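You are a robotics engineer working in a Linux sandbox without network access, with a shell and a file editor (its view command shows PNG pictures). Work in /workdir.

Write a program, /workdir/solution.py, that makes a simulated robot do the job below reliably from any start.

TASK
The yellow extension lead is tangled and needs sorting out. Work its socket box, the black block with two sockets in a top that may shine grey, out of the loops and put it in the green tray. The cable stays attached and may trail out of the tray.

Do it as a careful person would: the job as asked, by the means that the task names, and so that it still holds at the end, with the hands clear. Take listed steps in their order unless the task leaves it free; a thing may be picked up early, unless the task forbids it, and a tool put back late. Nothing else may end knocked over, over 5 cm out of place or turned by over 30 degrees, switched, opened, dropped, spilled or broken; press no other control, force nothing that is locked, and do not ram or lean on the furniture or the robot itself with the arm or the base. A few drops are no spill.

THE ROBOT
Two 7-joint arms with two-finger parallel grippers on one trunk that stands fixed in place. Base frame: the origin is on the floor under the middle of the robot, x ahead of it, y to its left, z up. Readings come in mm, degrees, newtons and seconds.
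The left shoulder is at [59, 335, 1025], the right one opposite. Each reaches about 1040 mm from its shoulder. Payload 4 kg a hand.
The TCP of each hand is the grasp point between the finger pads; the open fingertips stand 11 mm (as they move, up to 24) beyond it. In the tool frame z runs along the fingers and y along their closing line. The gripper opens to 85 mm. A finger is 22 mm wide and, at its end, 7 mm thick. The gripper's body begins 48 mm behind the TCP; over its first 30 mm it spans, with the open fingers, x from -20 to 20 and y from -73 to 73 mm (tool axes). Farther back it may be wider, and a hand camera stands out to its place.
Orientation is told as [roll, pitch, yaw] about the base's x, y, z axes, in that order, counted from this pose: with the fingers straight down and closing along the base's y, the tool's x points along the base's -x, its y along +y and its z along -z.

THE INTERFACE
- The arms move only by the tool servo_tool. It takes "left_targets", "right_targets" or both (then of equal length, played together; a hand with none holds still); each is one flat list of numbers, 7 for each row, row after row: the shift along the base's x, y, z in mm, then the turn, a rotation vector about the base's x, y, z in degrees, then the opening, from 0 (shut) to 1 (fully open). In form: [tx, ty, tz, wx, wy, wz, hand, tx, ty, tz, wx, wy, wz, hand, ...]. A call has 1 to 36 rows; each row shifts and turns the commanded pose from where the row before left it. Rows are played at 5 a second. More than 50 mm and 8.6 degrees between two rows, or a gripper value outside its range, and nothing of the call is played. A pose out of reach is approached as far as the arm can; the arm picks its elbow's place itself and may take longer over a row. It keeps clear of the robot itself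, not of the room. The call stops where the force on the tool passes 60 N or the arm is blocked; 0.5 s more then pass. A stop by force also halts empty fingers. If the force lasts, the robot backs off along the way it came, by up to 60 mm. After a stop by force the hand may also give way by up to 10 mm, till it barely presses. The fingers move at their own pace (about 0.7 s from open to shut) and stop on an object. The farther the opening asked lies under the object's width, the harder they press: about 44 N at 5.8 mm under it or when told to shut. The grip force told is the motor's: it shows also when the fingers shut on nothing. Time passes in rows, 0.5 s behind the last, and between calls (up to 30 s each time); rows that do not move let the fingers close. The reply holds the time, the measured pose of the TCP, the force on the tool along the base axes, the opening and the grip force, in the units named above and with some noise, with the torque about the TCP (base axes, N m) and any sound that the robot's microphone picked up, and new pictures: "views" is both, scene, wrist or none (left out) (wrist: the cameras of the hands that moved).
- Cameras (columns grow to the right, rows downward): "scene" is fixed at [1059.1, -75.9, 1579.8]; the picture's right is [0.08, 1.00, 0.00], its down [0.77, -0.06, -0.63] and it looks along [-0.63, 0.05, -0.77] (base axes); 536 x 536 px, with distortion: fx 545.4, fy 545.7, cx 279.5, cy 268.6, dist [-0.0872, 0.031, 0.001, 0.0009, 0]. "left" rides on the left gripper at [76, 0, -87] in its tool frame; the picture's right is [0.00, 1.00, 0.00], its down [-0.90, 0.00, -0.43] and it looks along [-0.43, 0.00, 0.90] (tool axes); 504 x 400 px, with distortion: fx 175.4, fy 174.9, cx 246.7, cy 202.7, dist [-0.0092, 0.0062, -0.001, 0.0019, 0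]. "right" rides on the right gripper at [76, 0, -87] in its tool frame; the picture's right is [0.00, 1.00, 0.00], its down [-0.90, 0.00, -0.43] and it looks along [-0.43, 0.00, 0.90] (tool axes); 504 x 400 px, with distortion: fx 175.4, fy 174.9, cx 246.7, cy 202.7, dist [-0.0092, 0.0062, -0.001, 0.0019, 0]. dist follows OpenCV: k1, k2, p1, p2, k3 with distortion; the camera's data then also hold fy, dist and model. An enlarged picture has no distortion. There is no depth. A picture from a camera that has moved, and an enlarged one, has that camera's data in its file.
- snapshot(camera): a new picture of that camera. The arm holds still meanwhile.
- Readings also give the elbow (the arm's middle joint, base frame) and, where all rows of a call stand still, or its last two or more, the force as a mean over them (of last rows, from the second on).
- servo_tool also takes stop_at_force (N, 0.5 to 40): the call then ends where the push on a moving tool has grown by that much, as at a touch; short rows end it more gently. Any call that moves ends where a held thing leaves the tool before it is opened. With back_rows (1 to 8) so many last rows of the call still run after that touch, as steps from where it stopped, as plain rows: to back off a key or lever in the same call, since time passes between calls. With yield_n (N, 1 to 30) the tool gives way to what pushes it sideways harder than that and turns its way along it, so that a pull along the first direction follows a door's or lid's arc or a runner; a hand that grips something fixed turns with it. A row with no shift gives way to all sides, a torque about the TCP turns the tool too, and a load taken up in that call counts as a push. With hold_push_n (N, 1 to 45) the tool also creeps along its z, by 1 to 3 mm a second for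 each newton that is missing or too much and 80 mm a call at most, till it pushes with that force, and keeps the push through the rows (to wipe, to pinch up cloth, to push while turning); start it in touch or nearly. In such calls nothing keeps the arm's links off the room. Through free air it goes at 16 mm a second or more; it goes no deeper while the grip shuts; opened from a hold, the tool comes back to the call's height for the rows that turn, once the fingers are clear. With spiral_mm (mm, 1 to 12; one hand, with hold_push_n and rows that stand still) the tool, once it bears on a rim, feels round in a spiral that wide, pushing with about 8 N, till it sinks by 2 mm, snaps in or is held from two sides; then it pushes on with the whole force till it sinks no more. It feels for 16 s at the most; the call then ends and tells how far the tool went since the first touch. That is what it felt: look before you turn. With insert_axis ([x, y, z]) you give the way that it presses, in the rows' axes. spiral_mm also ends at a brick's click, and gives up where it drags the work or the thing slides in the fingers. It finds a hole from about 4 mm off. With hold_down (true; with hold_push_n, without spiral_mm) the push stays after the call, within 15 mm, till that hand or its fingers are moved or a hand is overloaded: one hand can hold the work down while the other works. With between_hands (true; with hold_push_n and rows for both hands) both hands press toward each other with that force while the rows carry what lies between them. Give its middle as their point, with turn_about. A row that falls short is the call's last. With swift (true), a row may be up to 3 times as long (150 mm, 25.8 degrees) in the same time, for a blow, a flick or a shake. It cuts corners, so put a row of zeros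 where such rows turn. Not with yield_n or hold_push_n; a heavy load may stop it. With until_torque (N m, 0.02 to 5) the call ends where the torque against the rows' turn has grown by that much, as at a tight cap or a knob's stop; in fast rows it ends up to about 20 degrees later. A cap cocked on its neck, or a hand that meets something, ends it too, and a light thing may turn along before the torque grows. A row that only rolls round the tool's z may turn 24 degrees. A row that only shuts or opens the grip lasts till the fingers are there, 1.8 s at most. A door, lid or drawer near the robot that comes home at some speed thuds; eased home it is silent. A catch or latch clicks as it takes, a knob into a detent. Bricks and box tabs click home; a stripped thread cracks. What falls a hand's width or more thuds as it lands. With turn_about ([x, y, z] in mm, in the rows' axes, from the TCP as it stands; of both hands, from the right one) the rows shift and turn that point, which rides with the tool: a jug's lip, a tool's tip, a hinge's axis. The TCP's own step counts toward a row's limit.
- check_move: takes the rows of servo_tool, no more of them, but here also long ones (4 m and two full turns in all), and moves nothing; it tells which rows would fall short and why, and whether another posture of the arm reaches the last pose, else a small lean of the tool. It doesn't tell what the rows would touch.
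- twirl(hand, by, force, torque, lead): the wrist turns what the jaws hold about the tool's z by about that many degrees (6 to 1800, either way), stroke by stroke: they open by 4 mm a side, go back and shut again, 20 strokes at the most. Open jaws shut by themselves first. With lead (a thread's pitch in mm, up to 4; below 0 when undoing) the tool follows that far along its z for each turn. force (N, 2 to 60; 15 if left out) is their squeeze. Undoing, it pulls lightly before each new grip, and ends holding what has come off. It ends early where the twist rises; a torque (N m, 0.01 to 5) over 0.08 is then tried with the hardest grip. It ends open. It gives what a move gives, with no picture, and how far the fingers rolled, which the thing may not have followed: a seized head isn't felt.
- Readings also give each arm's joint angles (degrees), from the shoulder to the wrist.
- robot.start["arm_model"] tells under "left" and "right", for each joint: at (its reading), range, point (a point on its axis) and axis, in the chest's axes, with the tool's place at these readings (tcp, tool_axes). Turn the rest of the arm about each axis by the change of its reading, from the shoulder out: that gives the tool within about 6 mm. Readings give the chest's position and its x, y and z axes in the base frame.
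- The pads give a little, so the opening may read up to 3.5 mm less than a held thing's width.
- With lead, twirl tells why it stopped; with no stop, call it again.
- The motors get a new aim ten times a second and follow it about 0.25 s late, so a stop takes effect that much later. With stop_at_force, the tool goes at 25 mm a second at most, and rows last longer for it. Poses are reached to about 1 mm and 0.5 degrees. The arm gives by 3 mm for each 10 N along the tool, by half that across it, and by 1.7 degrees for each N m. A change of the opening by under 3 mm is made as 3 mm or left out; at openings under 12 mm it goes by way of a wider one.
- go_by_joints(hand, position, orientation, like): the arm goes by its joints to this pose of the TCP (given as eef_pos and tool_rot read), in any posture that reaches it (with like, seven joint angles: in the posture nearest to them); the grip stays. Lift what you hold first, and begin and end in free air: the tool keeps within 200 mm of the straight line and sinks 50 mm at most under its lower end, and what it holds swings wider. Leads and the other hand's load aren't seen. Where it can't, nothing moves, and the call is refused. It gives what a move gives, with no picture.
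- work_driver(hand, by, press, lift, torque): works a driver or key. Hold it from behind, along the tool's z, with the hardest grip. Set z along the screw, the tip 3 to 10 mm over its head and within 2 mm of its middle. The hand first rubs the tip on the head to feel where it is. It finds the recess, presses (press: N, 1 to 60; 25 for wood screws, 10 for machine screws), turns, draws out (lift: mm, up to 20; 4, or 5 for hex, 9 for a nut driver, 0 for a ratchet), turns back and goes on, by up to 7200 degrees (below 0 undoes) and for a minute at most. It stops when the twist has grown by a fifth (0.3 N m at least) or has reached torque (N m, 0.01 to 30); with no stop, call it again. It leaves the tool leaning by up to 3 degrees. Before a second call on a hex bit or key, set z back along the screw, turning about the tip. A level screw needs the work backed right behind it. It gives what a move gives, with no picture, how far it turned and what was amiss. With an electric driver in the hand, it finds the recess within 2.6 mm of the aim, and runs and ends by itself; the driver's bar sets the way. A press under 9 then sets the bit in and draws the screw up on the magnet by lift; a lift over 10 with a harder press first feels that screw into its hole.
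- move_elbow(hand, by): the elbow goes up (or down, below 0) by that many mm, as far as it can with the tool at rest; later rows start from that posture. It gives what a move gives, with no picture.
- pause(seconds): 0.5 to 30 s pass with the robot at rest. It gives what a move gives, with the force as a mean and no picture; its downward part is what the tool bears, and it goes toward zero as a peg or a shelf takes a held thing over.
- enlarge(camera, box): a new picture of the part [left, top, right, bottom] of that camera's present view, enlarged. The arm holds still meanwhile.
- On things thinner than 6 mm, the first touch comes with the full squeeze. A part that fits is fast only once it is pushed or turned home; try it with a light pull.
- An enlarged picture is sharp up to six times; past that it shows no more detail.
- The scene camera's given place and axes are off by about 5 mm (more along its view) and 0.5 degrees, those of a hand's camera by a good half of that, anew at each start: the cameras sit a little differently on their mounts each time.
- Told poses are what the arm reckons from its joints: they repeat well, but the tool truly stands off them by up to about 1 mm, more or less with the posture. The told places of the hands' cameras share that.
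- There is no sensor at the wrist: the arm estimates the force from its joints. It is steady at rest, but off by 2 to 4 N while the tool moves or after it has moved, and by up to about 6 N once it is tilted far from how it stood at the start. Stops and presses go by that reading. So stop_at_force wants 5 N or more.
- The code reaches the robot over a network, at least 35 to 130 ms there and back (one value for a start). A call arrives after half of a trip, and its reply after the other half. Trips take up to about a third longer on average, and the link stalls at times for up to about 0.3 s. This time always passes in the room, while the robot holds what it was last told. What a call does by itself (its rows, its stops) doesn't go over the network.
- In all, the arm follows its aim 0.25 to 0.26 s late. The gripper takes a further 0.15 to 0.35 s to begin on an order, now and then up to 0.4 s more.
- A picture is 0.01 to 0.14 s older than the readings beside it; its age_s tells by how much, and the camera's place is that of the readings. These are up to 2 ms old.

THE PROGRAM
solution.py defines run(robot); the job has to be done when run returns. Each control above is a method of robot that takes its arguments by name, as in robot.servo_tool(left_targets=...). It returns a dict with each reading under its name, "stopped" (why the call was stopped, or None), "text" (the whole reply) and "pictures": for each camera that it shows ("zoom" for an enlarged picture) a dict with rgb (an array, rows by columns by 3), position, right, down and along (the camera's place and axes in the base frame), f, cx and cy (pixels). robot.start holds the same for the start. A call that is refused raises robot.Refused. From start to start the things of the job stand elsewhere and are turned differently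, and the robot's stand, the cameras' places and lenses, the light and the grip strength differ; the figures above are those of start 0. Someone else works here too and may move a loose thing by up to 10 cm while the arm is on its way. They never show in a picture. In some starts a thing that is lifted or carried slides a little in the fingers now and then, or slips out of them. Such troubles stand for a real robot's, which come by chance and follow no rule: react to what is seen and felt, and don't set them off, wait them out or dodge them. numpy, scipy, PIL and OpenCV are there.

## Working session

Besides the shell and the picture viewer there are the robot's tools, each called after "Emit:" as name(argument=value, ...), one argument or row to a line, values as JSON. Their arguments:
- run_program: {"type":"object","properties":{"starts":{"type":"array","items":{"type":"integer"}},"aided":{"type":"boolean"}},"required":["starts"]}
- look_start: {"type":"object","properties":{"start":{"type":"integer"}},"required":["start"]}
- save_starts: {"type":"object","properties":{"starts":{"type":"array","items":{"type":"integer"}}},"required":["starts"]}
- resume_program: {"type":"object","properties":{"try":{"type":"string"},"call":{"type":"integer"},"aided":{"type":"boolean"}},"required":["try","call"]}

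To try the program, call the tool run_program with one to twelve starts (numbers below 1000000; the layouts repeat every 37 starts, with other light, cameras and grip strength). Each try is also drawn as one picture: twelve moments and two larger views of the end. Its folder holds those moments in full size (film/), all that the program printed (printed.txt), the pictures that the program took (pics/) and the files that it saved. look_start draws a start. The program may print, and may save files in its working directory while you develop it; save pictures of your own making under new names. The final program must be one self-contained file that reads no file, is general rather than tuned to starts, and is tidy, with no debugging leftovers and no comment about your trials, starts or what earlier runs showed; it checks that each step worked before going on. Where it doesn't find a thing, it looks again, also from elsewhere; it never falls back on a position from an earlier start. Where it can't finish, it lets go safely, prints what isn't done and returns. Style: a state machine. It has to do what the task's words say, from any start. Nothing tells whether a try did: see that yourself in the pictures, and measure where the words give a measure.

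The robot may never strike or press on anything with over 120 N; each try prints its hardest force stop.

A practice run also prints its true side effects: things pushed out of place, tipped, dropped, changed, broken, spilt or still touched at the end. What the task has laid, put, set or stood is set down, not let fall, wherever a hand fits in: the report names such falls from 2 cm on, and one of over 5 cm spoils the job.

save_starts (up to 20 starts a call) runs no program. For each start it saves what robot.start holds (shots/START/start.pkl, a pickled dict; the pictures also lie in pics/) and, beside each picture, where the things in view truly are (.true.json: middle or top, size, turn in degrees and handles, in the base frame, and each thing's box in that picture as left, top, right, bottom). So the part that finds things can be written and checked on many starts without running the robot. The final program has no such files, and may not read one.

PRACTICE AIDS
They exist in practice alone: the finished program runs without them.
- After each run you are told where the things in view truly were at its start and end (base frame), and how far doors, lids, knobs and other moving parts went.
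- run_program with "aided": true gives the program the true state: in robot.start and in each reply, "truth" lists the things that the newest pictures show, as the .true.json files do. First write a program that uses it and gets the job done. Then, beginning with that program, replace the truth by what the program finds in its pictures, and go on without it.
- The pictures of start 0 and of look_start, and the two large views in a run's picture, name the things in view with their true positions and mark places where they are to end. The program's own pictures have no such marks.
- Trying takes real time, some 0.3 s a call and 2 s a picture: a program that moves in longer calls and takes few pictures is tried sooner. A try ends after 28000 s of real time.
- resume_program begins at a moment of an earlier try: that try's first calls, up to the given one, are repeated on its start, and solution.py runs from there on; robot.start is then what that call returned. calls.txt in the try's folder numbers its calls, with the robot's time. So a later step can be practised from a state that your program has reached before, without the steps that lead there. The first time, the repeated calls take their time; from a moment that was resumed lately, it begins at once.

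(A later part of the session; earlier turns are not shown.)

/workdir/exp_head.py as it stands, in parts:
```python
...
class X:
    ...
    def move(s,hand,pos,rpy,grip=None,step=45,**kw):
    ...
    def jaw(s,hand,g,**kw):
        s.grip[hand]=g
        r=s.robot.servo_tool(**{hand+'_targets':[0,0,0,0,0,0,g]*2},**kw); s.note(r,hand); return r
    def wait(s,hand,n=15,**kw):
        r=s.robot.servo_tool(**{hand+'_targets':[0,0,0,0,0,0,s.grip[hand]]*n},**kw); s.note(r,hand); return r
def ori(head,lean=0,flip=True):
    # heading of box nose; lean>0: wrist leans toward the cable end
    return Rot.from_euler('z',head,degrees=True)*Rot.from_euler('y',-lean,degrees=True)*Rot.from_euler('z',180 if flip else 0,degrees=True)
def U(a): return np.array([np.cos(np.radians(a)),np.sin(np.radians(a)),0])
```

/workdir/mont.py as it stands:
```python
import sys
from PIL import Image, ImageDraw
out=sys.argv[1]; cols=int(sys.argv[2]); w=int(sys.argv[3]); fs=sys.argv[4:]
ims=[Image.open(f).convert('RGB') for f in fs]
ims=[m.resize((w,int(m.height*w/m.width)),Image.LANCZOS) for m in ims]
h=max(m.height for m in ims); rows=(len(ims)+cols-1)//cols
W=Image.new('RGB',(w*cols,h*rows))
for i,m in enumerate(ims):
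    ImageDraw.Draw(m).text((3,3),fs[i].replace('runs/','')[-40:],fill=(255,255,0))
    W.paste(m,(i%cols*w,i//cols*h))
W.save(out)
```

View /workdir/pics/m2.png

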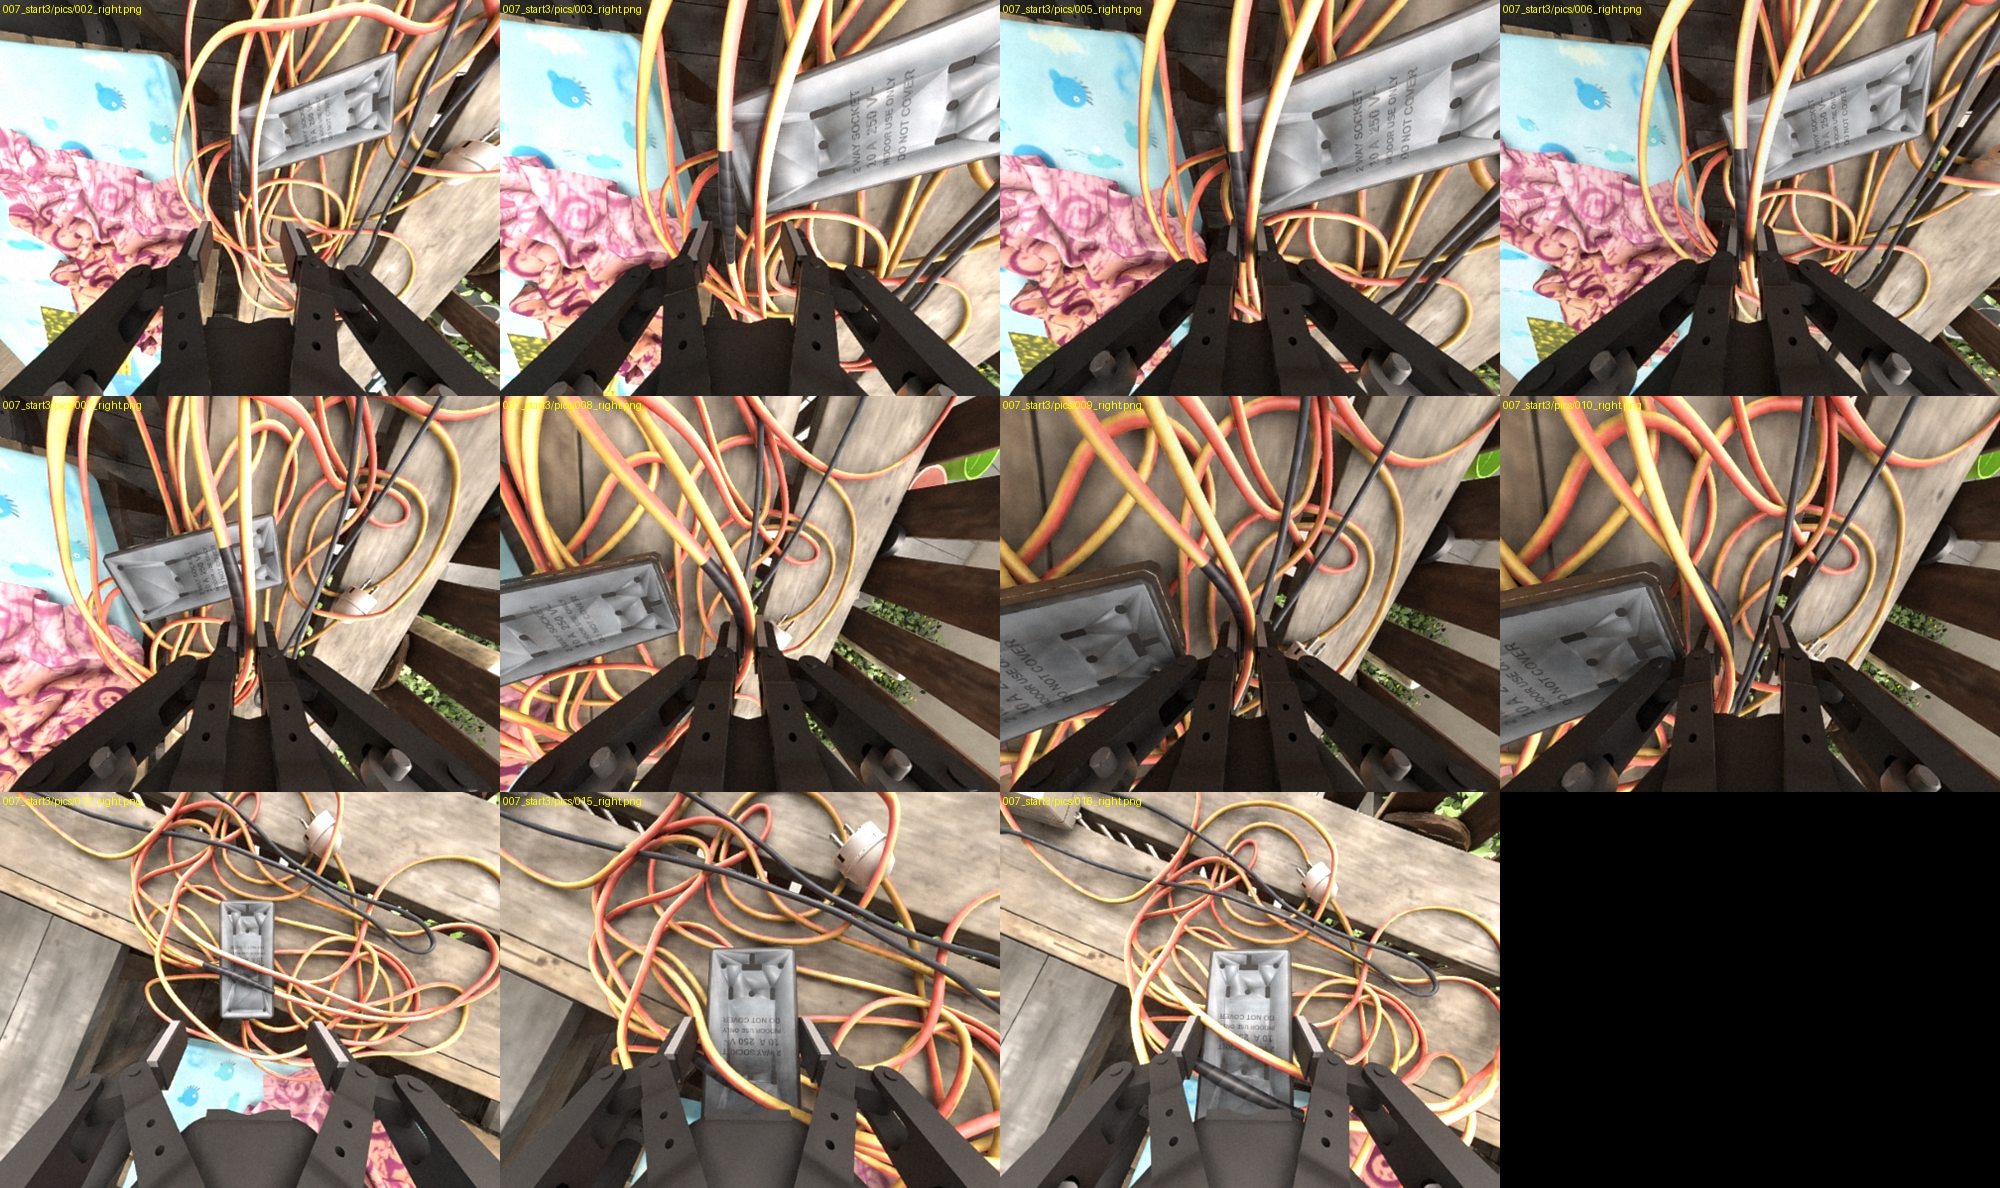

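View /workdir/pics/m.png

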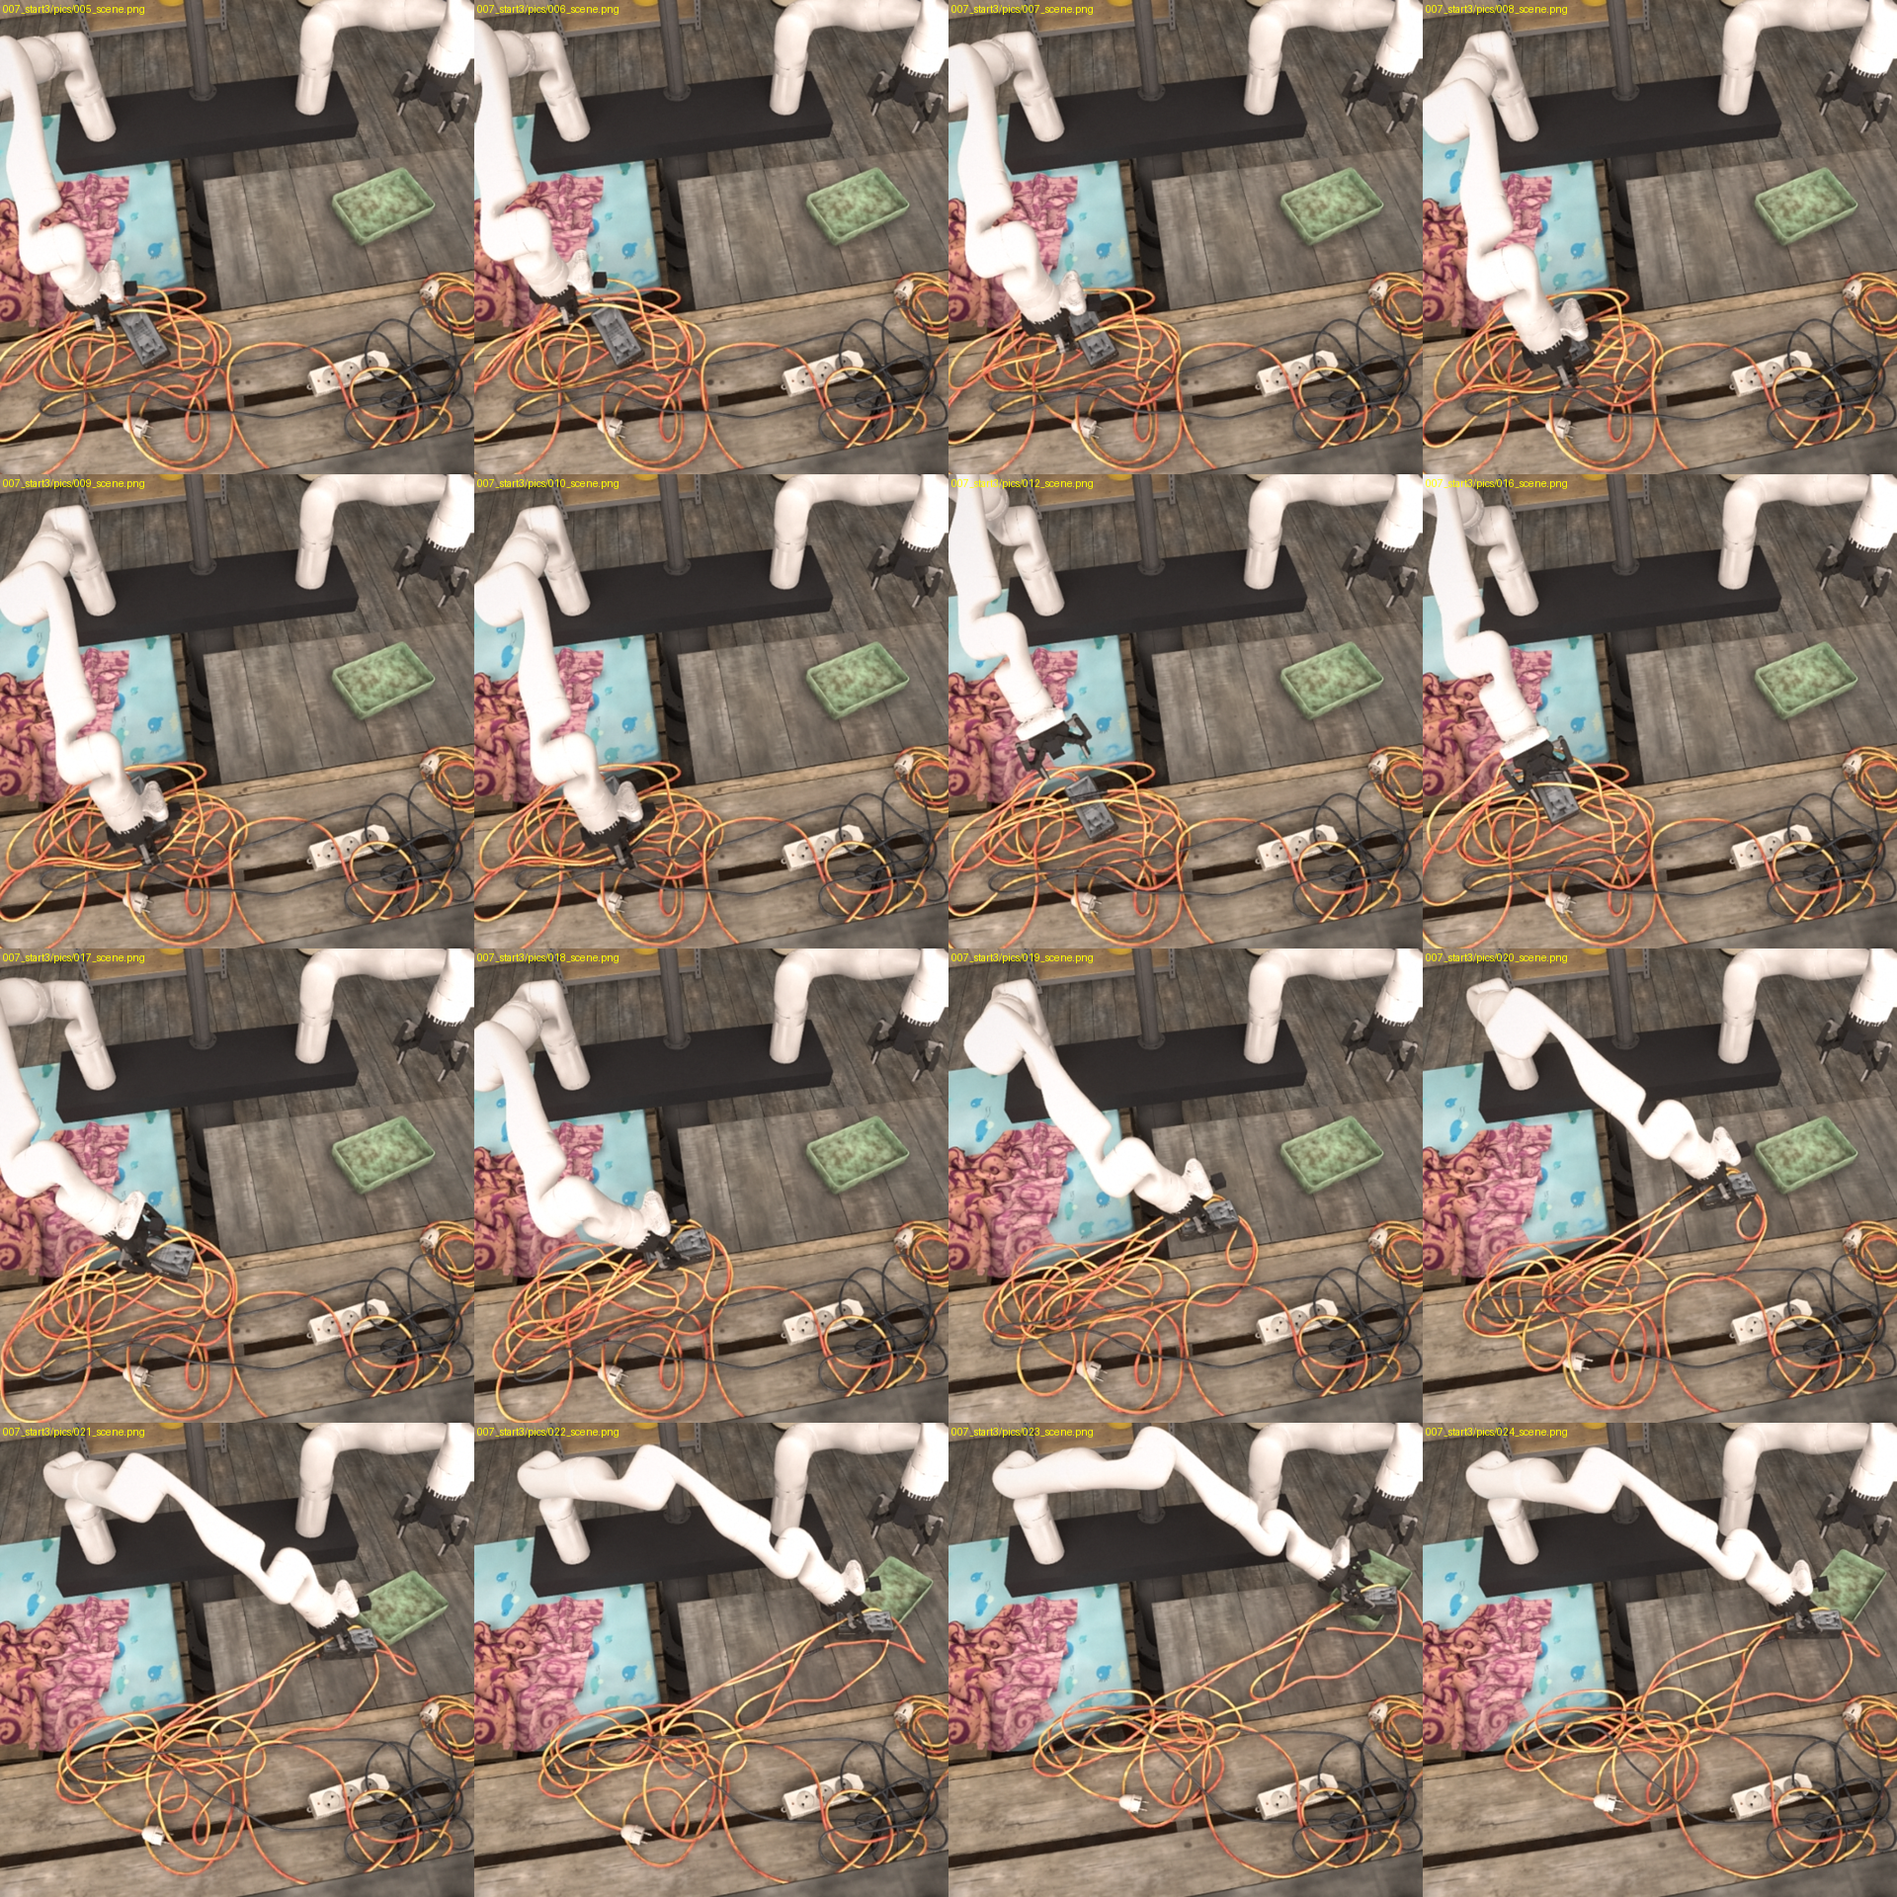

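```bash
cd /workdir; cat exp_head.py - > solution.py <<'E'
def run(robot):
    x=X(robot)
    c=np.array([733,-224,754])
    u=U(23); v=U(113); g=c+[0,0,6]
    def P(a,b,z): return np.array([c[0],c[1],z])+a*u+b*v
    def O(yaw,lean): return Rot.from_rotvec(-lean*v,degrees=True)*Rot.from_euler('z',yaw,degrees=True)
    x.move('right',P(150,-50,825),O(-70,20),step=10,views='wrist')
    x.move('right',P(105,-56,765),O(-67,15),step=10,views='wrist')
    x.jaw('right',0.4,views='wrist')
    x.move('right',P(85,-56,760),O(-67,15),grip=1,step=10,views='wrist')
    x.move('right',P(60,-56,850),O(-67,15),step=10,views='wrist')
    x.move('right',g-u*70+[0,0,110],ori(23,25),grip=1,views='both')
    b=x.T['black socket box']; h=b['yaw']+180; g=np.array(b['centre'])+[0,0,6]; u=U(h)
    x.move('right',g-u*50+[0,0,60],ori(h,40))
    x.move('right',g-u*50+[0,0,4],ori(h,40),step=10)
    x.move('right',g-u*10,ori(h,40),step=10)
    x.jaw('right',0,views='wrist')
    x.move('right',g-u*30+[0,0,45],ori(23,0),step=8,views='both')
    x.move('right',g-u*40+[0,0,100],ori(23,0),step=8,views='both')
    x.move('right',g-u*20+[0,0,120],ori(23,40),step=8,views='both')
    x.move('right',g+[-20,60,110],ori(70,40),step=15,views='scene')
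    x.move('right',g+[-30,150,90],ori(100,40),step=15,views='scene')
    x.move('right',[640,60,830],ori(100,40),step=15,views='scene')
    x.move('right',[580,180,830],ori(100,40),step=15,views='scene')
    x.move('right',[540,300,830],ori(90,40),step=15,views='scene')
    x.move('right',[500,420,830],ori(80,45),step=15,views='scene')
    x.move('right',[450,510,850],ori(70,60),step=15,views='scene')
    x.move('right',[500,420,830],ori(80,45),step=15,views='scene')
E
```

```text
(no output)
```

Emit:
resume_program(
  try="007_start3",
  call=6,
  aided=true,
)

```text
start 3: the program ran to its end; ended at 61 s after 21 calls; force stops 0; side effects: socket box is still touched; picture: runs/008_start3/film.png
truly, at the start (base frame, mm): black socket box middle [733.0, -224.0, 754.0], turned -157.0 degrees; pale green tray middle [474.0, 431.0, 742.0], turned -73.0 degrees; cream plug of the power strip middle [736.0, 465.0, 743.0], turned -139.0 degrees; long orange lead middle [772.0, -283.0, 730.0]
truly, at the end (base frame, mm): black socket box middle [502.0, 430.0, 826.0], turned -100.0 degrees; pale green tray middle [474.0, 431.0, 742.0], turned -73.0 degrees; cream plug of the power strip middle [736.0, 465.0, 742.0], turned -139.0 degrees; grey and orange lead of the power strip middle [897.0, 280.0, 734.0]
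75.0, 736.0] None None
     white plug of the long lead [934.0, -250.0, 745.0] -28.0 93
40.3 right None [[680.6, -246.3, 859.9], [-0.1, 0.2, -157.0], [-0.3, -0.7, -3.6], 66.2, 45.3, [12.7, 52.2, 11.9, 59.4, -10.2, 69.1, 21.4]]
     black socket box [684.0, -245.0, 849.0] -157.0 146
     long orange lead [781.0, -276.0, 739.0] None None
42.0 right None [[697.8, -237.6, 879.8], [0.2, 39.5, -157.1], [-2.3, -0.3, -1.7], 65.9, 45.7, [-10.9, 39.2, -19.5, 102.3, -30.1, 3.4, 51.9]]
     black socket box [707.0, -233.0, 874.0] -157.0 175
     long orange lead [783.0, -276.0, 736.0] None None
43.8 right None [[697.4, -169.6, 870.3], [0.3, 40.3, -109.7], [0.5, -0.9, -1.9], 65.9, 44.6, [-22.3, 56.2, -38.8, 77.1, -10.4, 40.0, 79.6]]
     black socket box [700.0, -160.0, 864.0] -110.0 171
     long orange lead [789.0, -276.0, 731.0] None None
45.8 right None [[687.2, -80.1, 849.6], [-0.3, 40.0, -80.2], [1.2, -2.6, -3.2], 65.9, 44.7, [-8.3, 68.9, -39.4, 49.1, -3.9, 68.8, 92.7]]
     black socket box [685.0, -70.0, 844.0] -80.0 171
     long orange lead [794.0, -268.0, 731.0] None None
     white plug of the long lead [934.0, -250.0, 745.0] -27.0 93
     grey and orange lead of the power strip [897.0, 280.0, 734.0] None None
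48.4 right None [[640.3, 59.9, 830.1], [-0.2, 40.0, -80.3], [-1.5, -2.0, -3.3], 65.9, 44.5, [2.8, 67.9, -39.0, 56.6, -4.8, 54.8, 84.7]]
     black socket box [638.0, 70.0, 824.0] -80.0 171
     long orange lead [792.0, -256.0, 730.0] None None
     white plug of the long lead [933.0, -249.0, 745.0] -28.0 92
50.8 right None [[579.6, 179.7, 830.5], [0.4, 39.7, -79.5], [-2.8, -1.9, -2.0], 65.9, 45.3, [14.8, 66.4, -37.5, 59.2, -5.1, 45.9, 75.9]]
     black socket box [577.0, 190.0, 824.0] -80.0 171
53.3 right None [[540.0, 300.0, 828.7], [0.1, 40.2, -90.1], [-1.1, -1.6, -2.3], 65.9, 44.7, [30.0, 65.8, -30.2, 57.1, -6.7, 34.0, 57.7]]
     black socket box [540.0, 310.0, 823.0] -90.0 171
55.7 right None [[501.6, 419.5, 830.0], [0.1, 45.0, -99.7], [-2.3, -1.2, -3.2], 65.9, 44.5, [45.6, 69.0, -21.0, 48.6, -8.5, 24.7, 40.4]]
     black socket box [503.0, 430.0, 825.0] -100.0 166
57.8 right None [[448.3, 510.8, 850.0], [-0.8, 59.9, -110.6], [-0.6, -1.5, -3.2], 65.9, 44.1, [57.6, 70.5, -14.5, 52.4, -14.5, -1.4, 29.7]]
     black socket box [452.0, 522.0, 848.0] -110.0 151
60.8 right None [[500.0, 418.7, 831.1], [0.1, 45.4, -100.0], [-2.2, -1.9, -4.6], 65.9, 44.8, [45.2, 68.7, -22.1, 49.8, -7.1, 23.5, 39.4]]
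     black socket box [502.0, 430.0, 826.0] -100.0 166
```

```bash
cd /workdir; R=$(ls -d runs/* | tail -1); head -30 $R/printed.txt; python3 mont.py pics/m.png 4 480 $(ls $R/pics/*scene.png | tail -12);python3 mont.py pics/m2.png 3 560 $(ls $R/pics/*right.png | tail -9)
```

```text
13.4 right None [[767.7, -253.1, 834.4], [10.0, 2.8, -79.7], [-2.1, -1.3, -1.0], 9.2, 45.5, [-1.7, 60.6, -17.7, 49.0, 13.5, 62.2, 88.9]]
     black socket box [734.0, -224.0, 754.0] -157.0 179
     pale green tray [474.0, 431.0, 742.0] -73.0 0
     long orange lead [783.0, -274.0, 736.0] None None
     white plug of the long lead [930.0, -247.0, 745.0] -28.0 90
     piece of coconut husk [1105.0, -381.0, 704.0] -90.0 0
     roll of black tape [1105.0, -86.0, 705.0] -90.0 0
     cream plug of the power strip [736.0, 465.0, 743.0] -139.0 92
17.9 right None [[880.2, -214.0, 826.0], [19.4, 0.9, -70.8], [-1.2, -1.8, -0.3], 9.2, 45.4, [5.8, 82.1, -17.5, 2.3, 12.2, 77.0, 102.9]]
right hand out of reach, approached as far as the arm can: row 14 (row 14: joint 4 at its end (1 is at the shoulder); short by 11.0 mm and 1.0 degrees)
     white plug of the long lead [931.0, -247.0, 745.0] -28.0 90
     long orange lead [794.0, -270.0, 737.0] None None
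     white power strip [891.0, 217.0, 740.0] -82.0 0
20.1 right None [[852.6, -234.4, 766.6], [15.3, 0.4, -66.9], [-2.1, 0.1, 4.1], 8.9, 45.5, [2.1, 78.4, -17.6, 21.3, 12.8, 66.5, 105.9]]
     black socket box [733.0, -224.0, 754.0] -157.0 178
     long orange lead [792.0, -272.0, 730.0] None None
     white plug of the long lead [932.0, -249.0, 745.0] -27.0 94
21.7 right None [[852.7, -234.3, 765.9], [15.0, 0.0, -66.9], [-0.8, 1.1, 3.7], 34.0, 0.1, [2.4, 78.6, -17.3, 20.8, 13.1, 66.9, 105.6]]
     long orange lead [793.0, -273.0, 730.0] None None
     white plug of the long lead [933.0, -250.0, 745.0] -27.0 94
     cream plug of the power strip [736.0, 465.0, 743.0] -139.0 93
24.1 right None [[832.9, -242.8, 758.2], [14.9, 0.0, -66.9], [0.4, 2.1, -0.3], 85.1, 0.0, [0.3, 73.8, -17.3, 34.1, 13.5, 59.1, 104.4]]
     black socket box [720.0, -229.0, 754.0] -156.0 175
     long orange lead [789.0, -275.0, 729.0] None None
     white plug of the long lead [933.0, -249.0, 745.0] -28.0 92
26.7 right None [[809.0, -252.3, 850.2], [14.9, 0.0, -66.9], [0.3, 0.4, 0.5], 85.1, 0.0, [-1.5, 63.3, -18.2, 40.9, 13.0, 63.0, 103.8]]
     black socket box [717.0, -230.0, 754.0] -157.0 174
     long orange lead [790.0, -275.0, 729.0] None None
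     white plug of the long lead [934.0, -250.0, 745.0] -27.0 93
     cream plug of the power strip [736.0, 465.0, 742.0] -139.0 93
```

View /workdir/pics/m2.png

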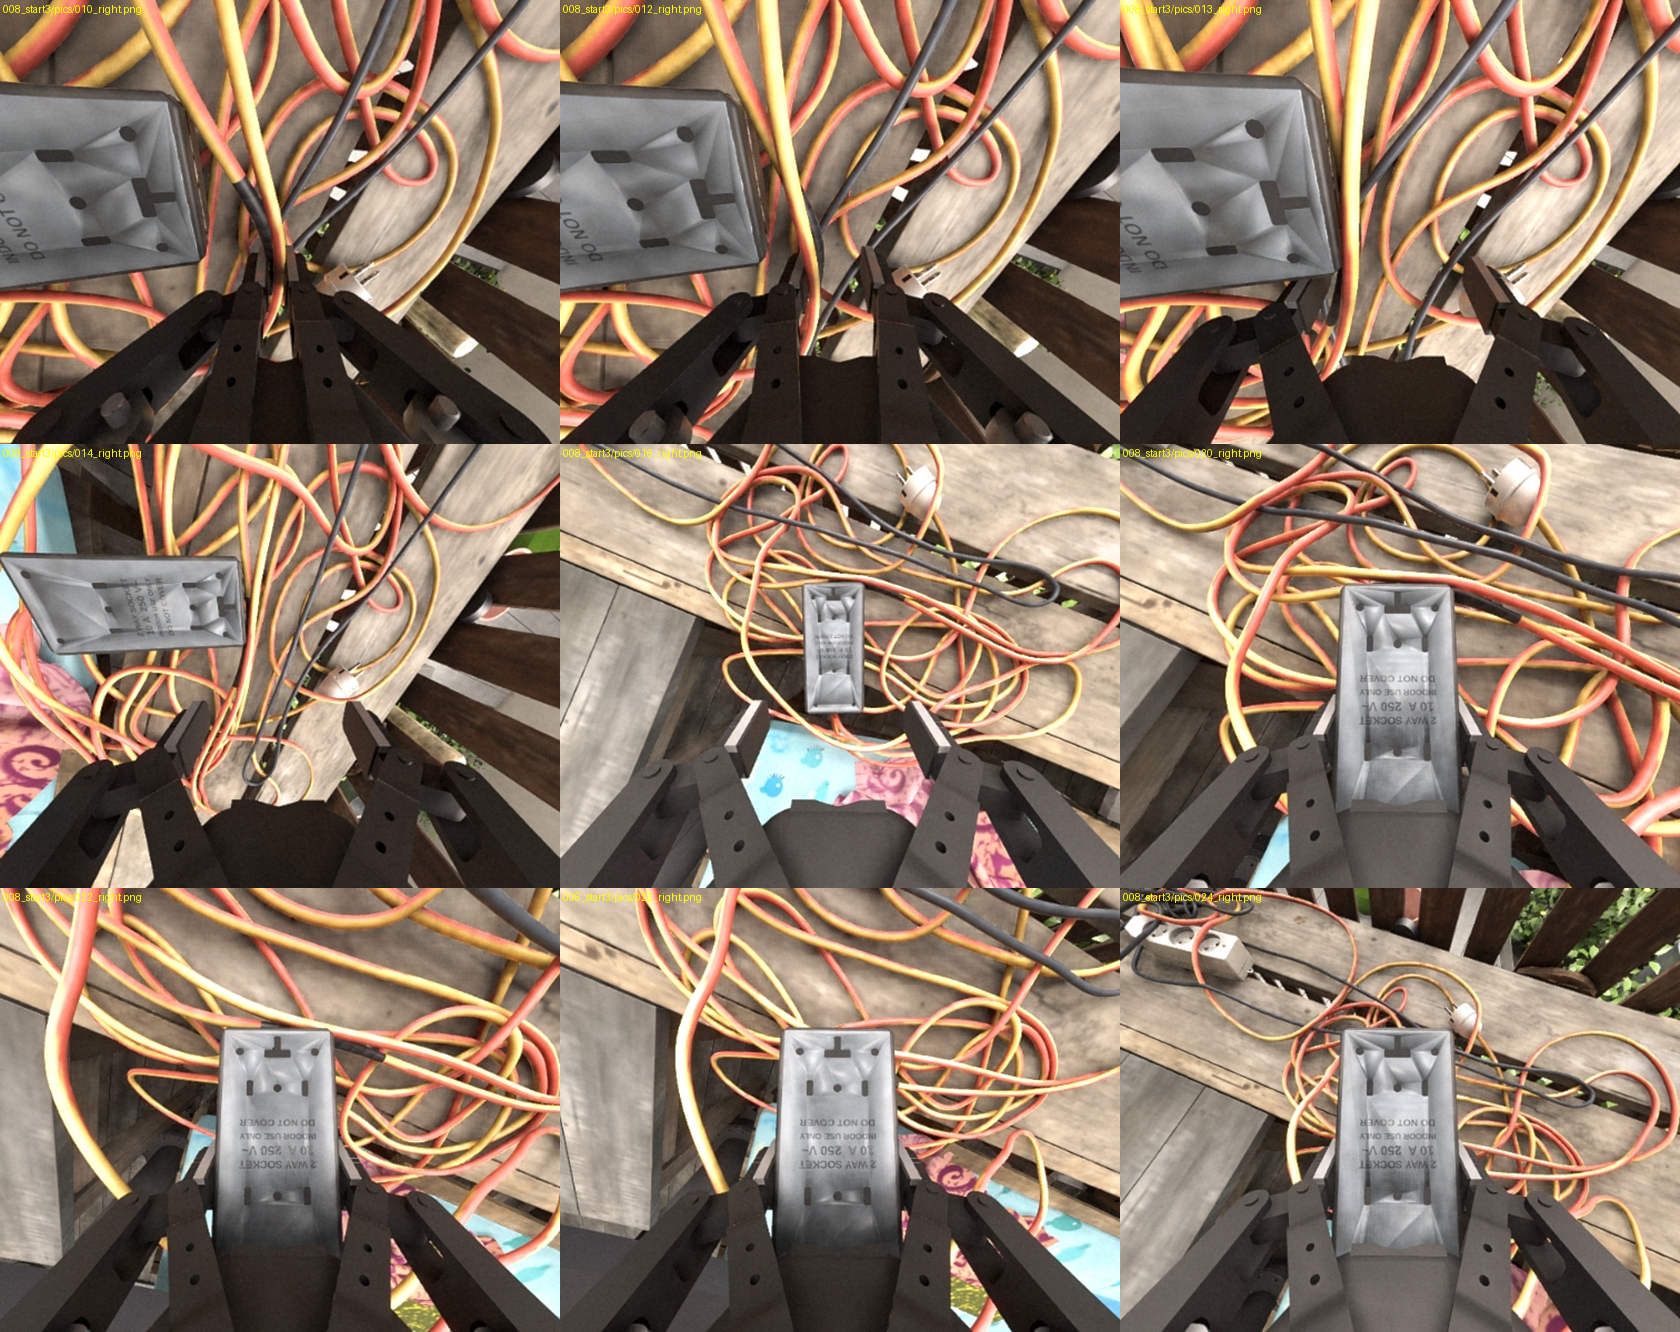

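View /workdir/pics/m.png

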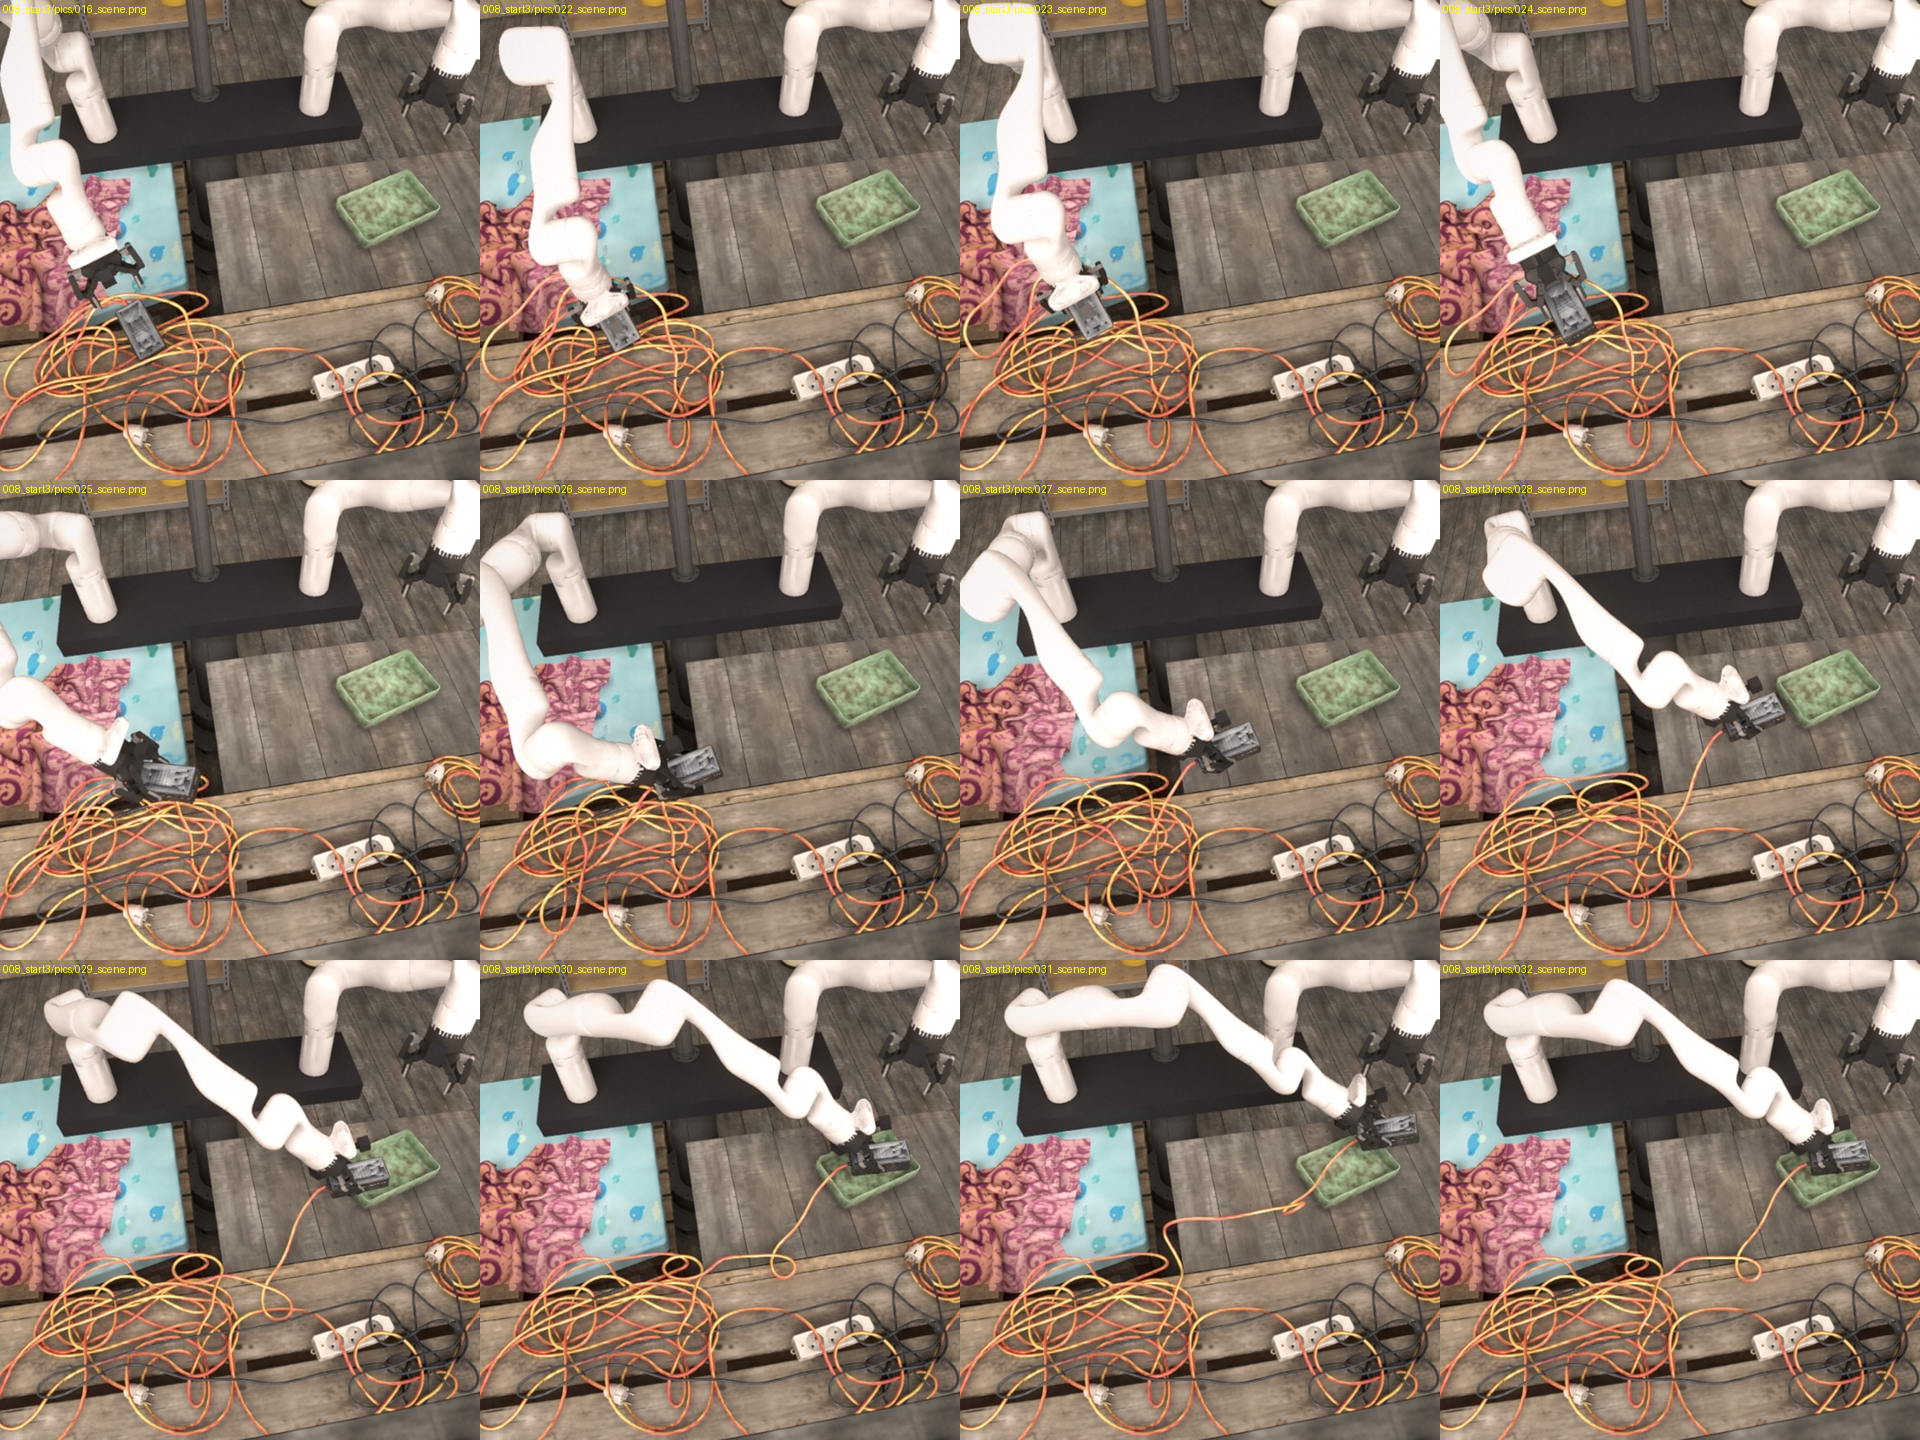

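```bash
cd /workdir; tail -3 runs/008_start3/calls.txt; cat exp_head.py - > solution.py <<'E'
def run(robot):
    x=X(robot)
    t=np.array([474,431,0.]); h=92
    p=t+U(107)*25-U(h)*10
    x.move('right',p+[0,0,820],ori(h,40),step=15,views='both')
    x.move('right',p+[0,0,790],ori(h,38),step=15)
    x.move('right',p+[0,0,735],ori(h,36),step=5,stop_at_force=8,views='both')
    x.jaw('right',1,views='wrist')
    x.move('right',p-U(h)*60+[0,0,880],ori(h,40),step=15,views='both')
    x.wait('right',25)
    x.move('right',[500,0,950],ori(70,30),views='both')
    x.move('left',[480,330,900],ori(100,15),views='both')
E
```

```text
25 55.7 s servo_tool
26 57.8 s servo_tool
27 60.8 s servo_tool
```

Emit:
resume_program(
  try="008_start3",
  call=27,
  aided=true,
)

```text
start 3: the program ran to its end; ended at 78 s after 8 calls; force stops 0; side effects: none; picture: runs/009_start3/film.png
truly, at the start (base frame, mm): black socket box middle [733.0, -224.0, 754.0], turned -157.0 degrees; pale green tray middle [474.0, 431.0, 742.0], turned -73.0 degrees; cream plug of the power strip middle [736.0, 465.0, 743.0], turned -139.0 degrees; long orange lead middle [772.0, -283.0, 730.0]
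truly, at the end (base frame, mm): black socket box middle [468.0, 456.0, 754.0], turned -90.0 degrees; pale green tray middle [475.0, 428.0, 742.0], turned -73.0 degrees; cream plug of the power strip middle [736.0, 465.0, 742.0], turned -139.0 degrees; long orange lead middle [780.0, -227.0, 728.0]
60.0 right None [[500.7, 418.6, 829.5], [0.1, 45.5, -100.0], [-1.7, -0.7, -1.2], 65.9, 44.4, [45.0, 68.9, -22.3, 49.9, -7.0, 23.2, 39.6]]
     black socket box [502.0, 427.0, 819.0] -100.0 168
     pale green tray [474.0, 431.0, 742.0] -73.0 0
     cream plug of the power strip [736.0, 465.0, 742.0] -139.0 93
     grey and orange lead of the power strip [897.0, 280.0, 734.0] None None
61.3 right None [[467.9, 445.0, 820.4], [-0.3, 39.9, -88.2], [0.4, -0.7, -2.9], 65.9, 44.9, [49.3, 76.5, -23.5, 28.8, -4.7, 45.2, 45.5]]
     black socket box [467.0, 453.0, 809.0] -88.0 174
62.5 right None [[465.9, 445.1, 791.0], [0.3, 37.7, -88.0], [-2.0, -1.3, 0.4], 65.9, 44.6, [50.8, 79.2, -21.9, 25.9, -3.7, 46.3, 44.4]]
     black socket box [466.0, 453.0, 780.0] -88.0 176
65.1 right stopped in row 10 (right hand): the force on the tool changed by as much as was asked; the commanded pose now lies on the row's line, as far along as the tool got [[466.4, 445.1, 756.4], [0.5, 35.8, -87.8], [-0.5, 1.2, 0.7], 65.9, 44.5, [52.1, 83.3, -20.8, 21.1, -3.1, 48.1, 44.2]]
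     black socket box [466.0, 452.0, 745.0] -88.0 179
     pale green tray [475.0, 429.0, 742.0] -73.0 0
66.7 right None [[466.5, 445.7, 755.3], [0.0, 36.4, -88.1], [-1.2, -0.2, 0.2], 85.1, 0.0, [51.8, 83.5, -21.4, 21.2, -3.5, 47.7, 44.7]]
     black socket box [468.0, 456.0, 754.0] -90.0 172
     pale green tray [475.0, 428.0, 742.0] -73.0 0
69.2 right None [[470.1, 384.3, 880.6], [0.4, 40.3, -87.7], [-2.0, -1.0, -1.2], 85.1, 0.0, [41.8, 63.6, -26.3, 49.3, -5.4, 38.9, 47.8]]
74.8 right None [[470.4, 384.4, 880.2], [0.4, 40.3, -87.7], [-1.4, -0.5, -0.6], 85.1, 0.0, [41.9, 63.7, -26.3, 49.2, -5.3, 38.9, 47.8]]
77.2 right None [[498.7, 0.2, 951.0], [-0.3, 30.1, -110.0], [-1.4, -1.0, -1.8], 85.1, 0.1, [4.2, 28.3, -30.2, 101.1, -11.3, 31.4, 50.1]]
     long orange lead [780.0, -227.0, 728.0] None None
78.0 left None [[453.7, 433.0, 1024.2], [0.7, 1.4, -46.3], [-0.9, 0.6, 1.1], 85.1, 0.0, [-52.4, 67.6, -119.2, 91.8, 64.6, 117.5, 175.2]]
left hand out of reach, approached as far as the arm can: row 1 (row 1: joint 6, 7 at its end (1 is at the shoulder); short by 9.0 mm and 3.0 degrees)
```

```bash
cd /workdir; R=$(ls -d runs/* | tail -1); python3 mont.py pics/m.png 4 480 $(ls $R/pics/*scene.png | tail -4) $(ls $R/pics/*right.png | tail -5|head -3) $(ls $R/pics/*left.png | tail -1)
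```

```text
(no output)
```

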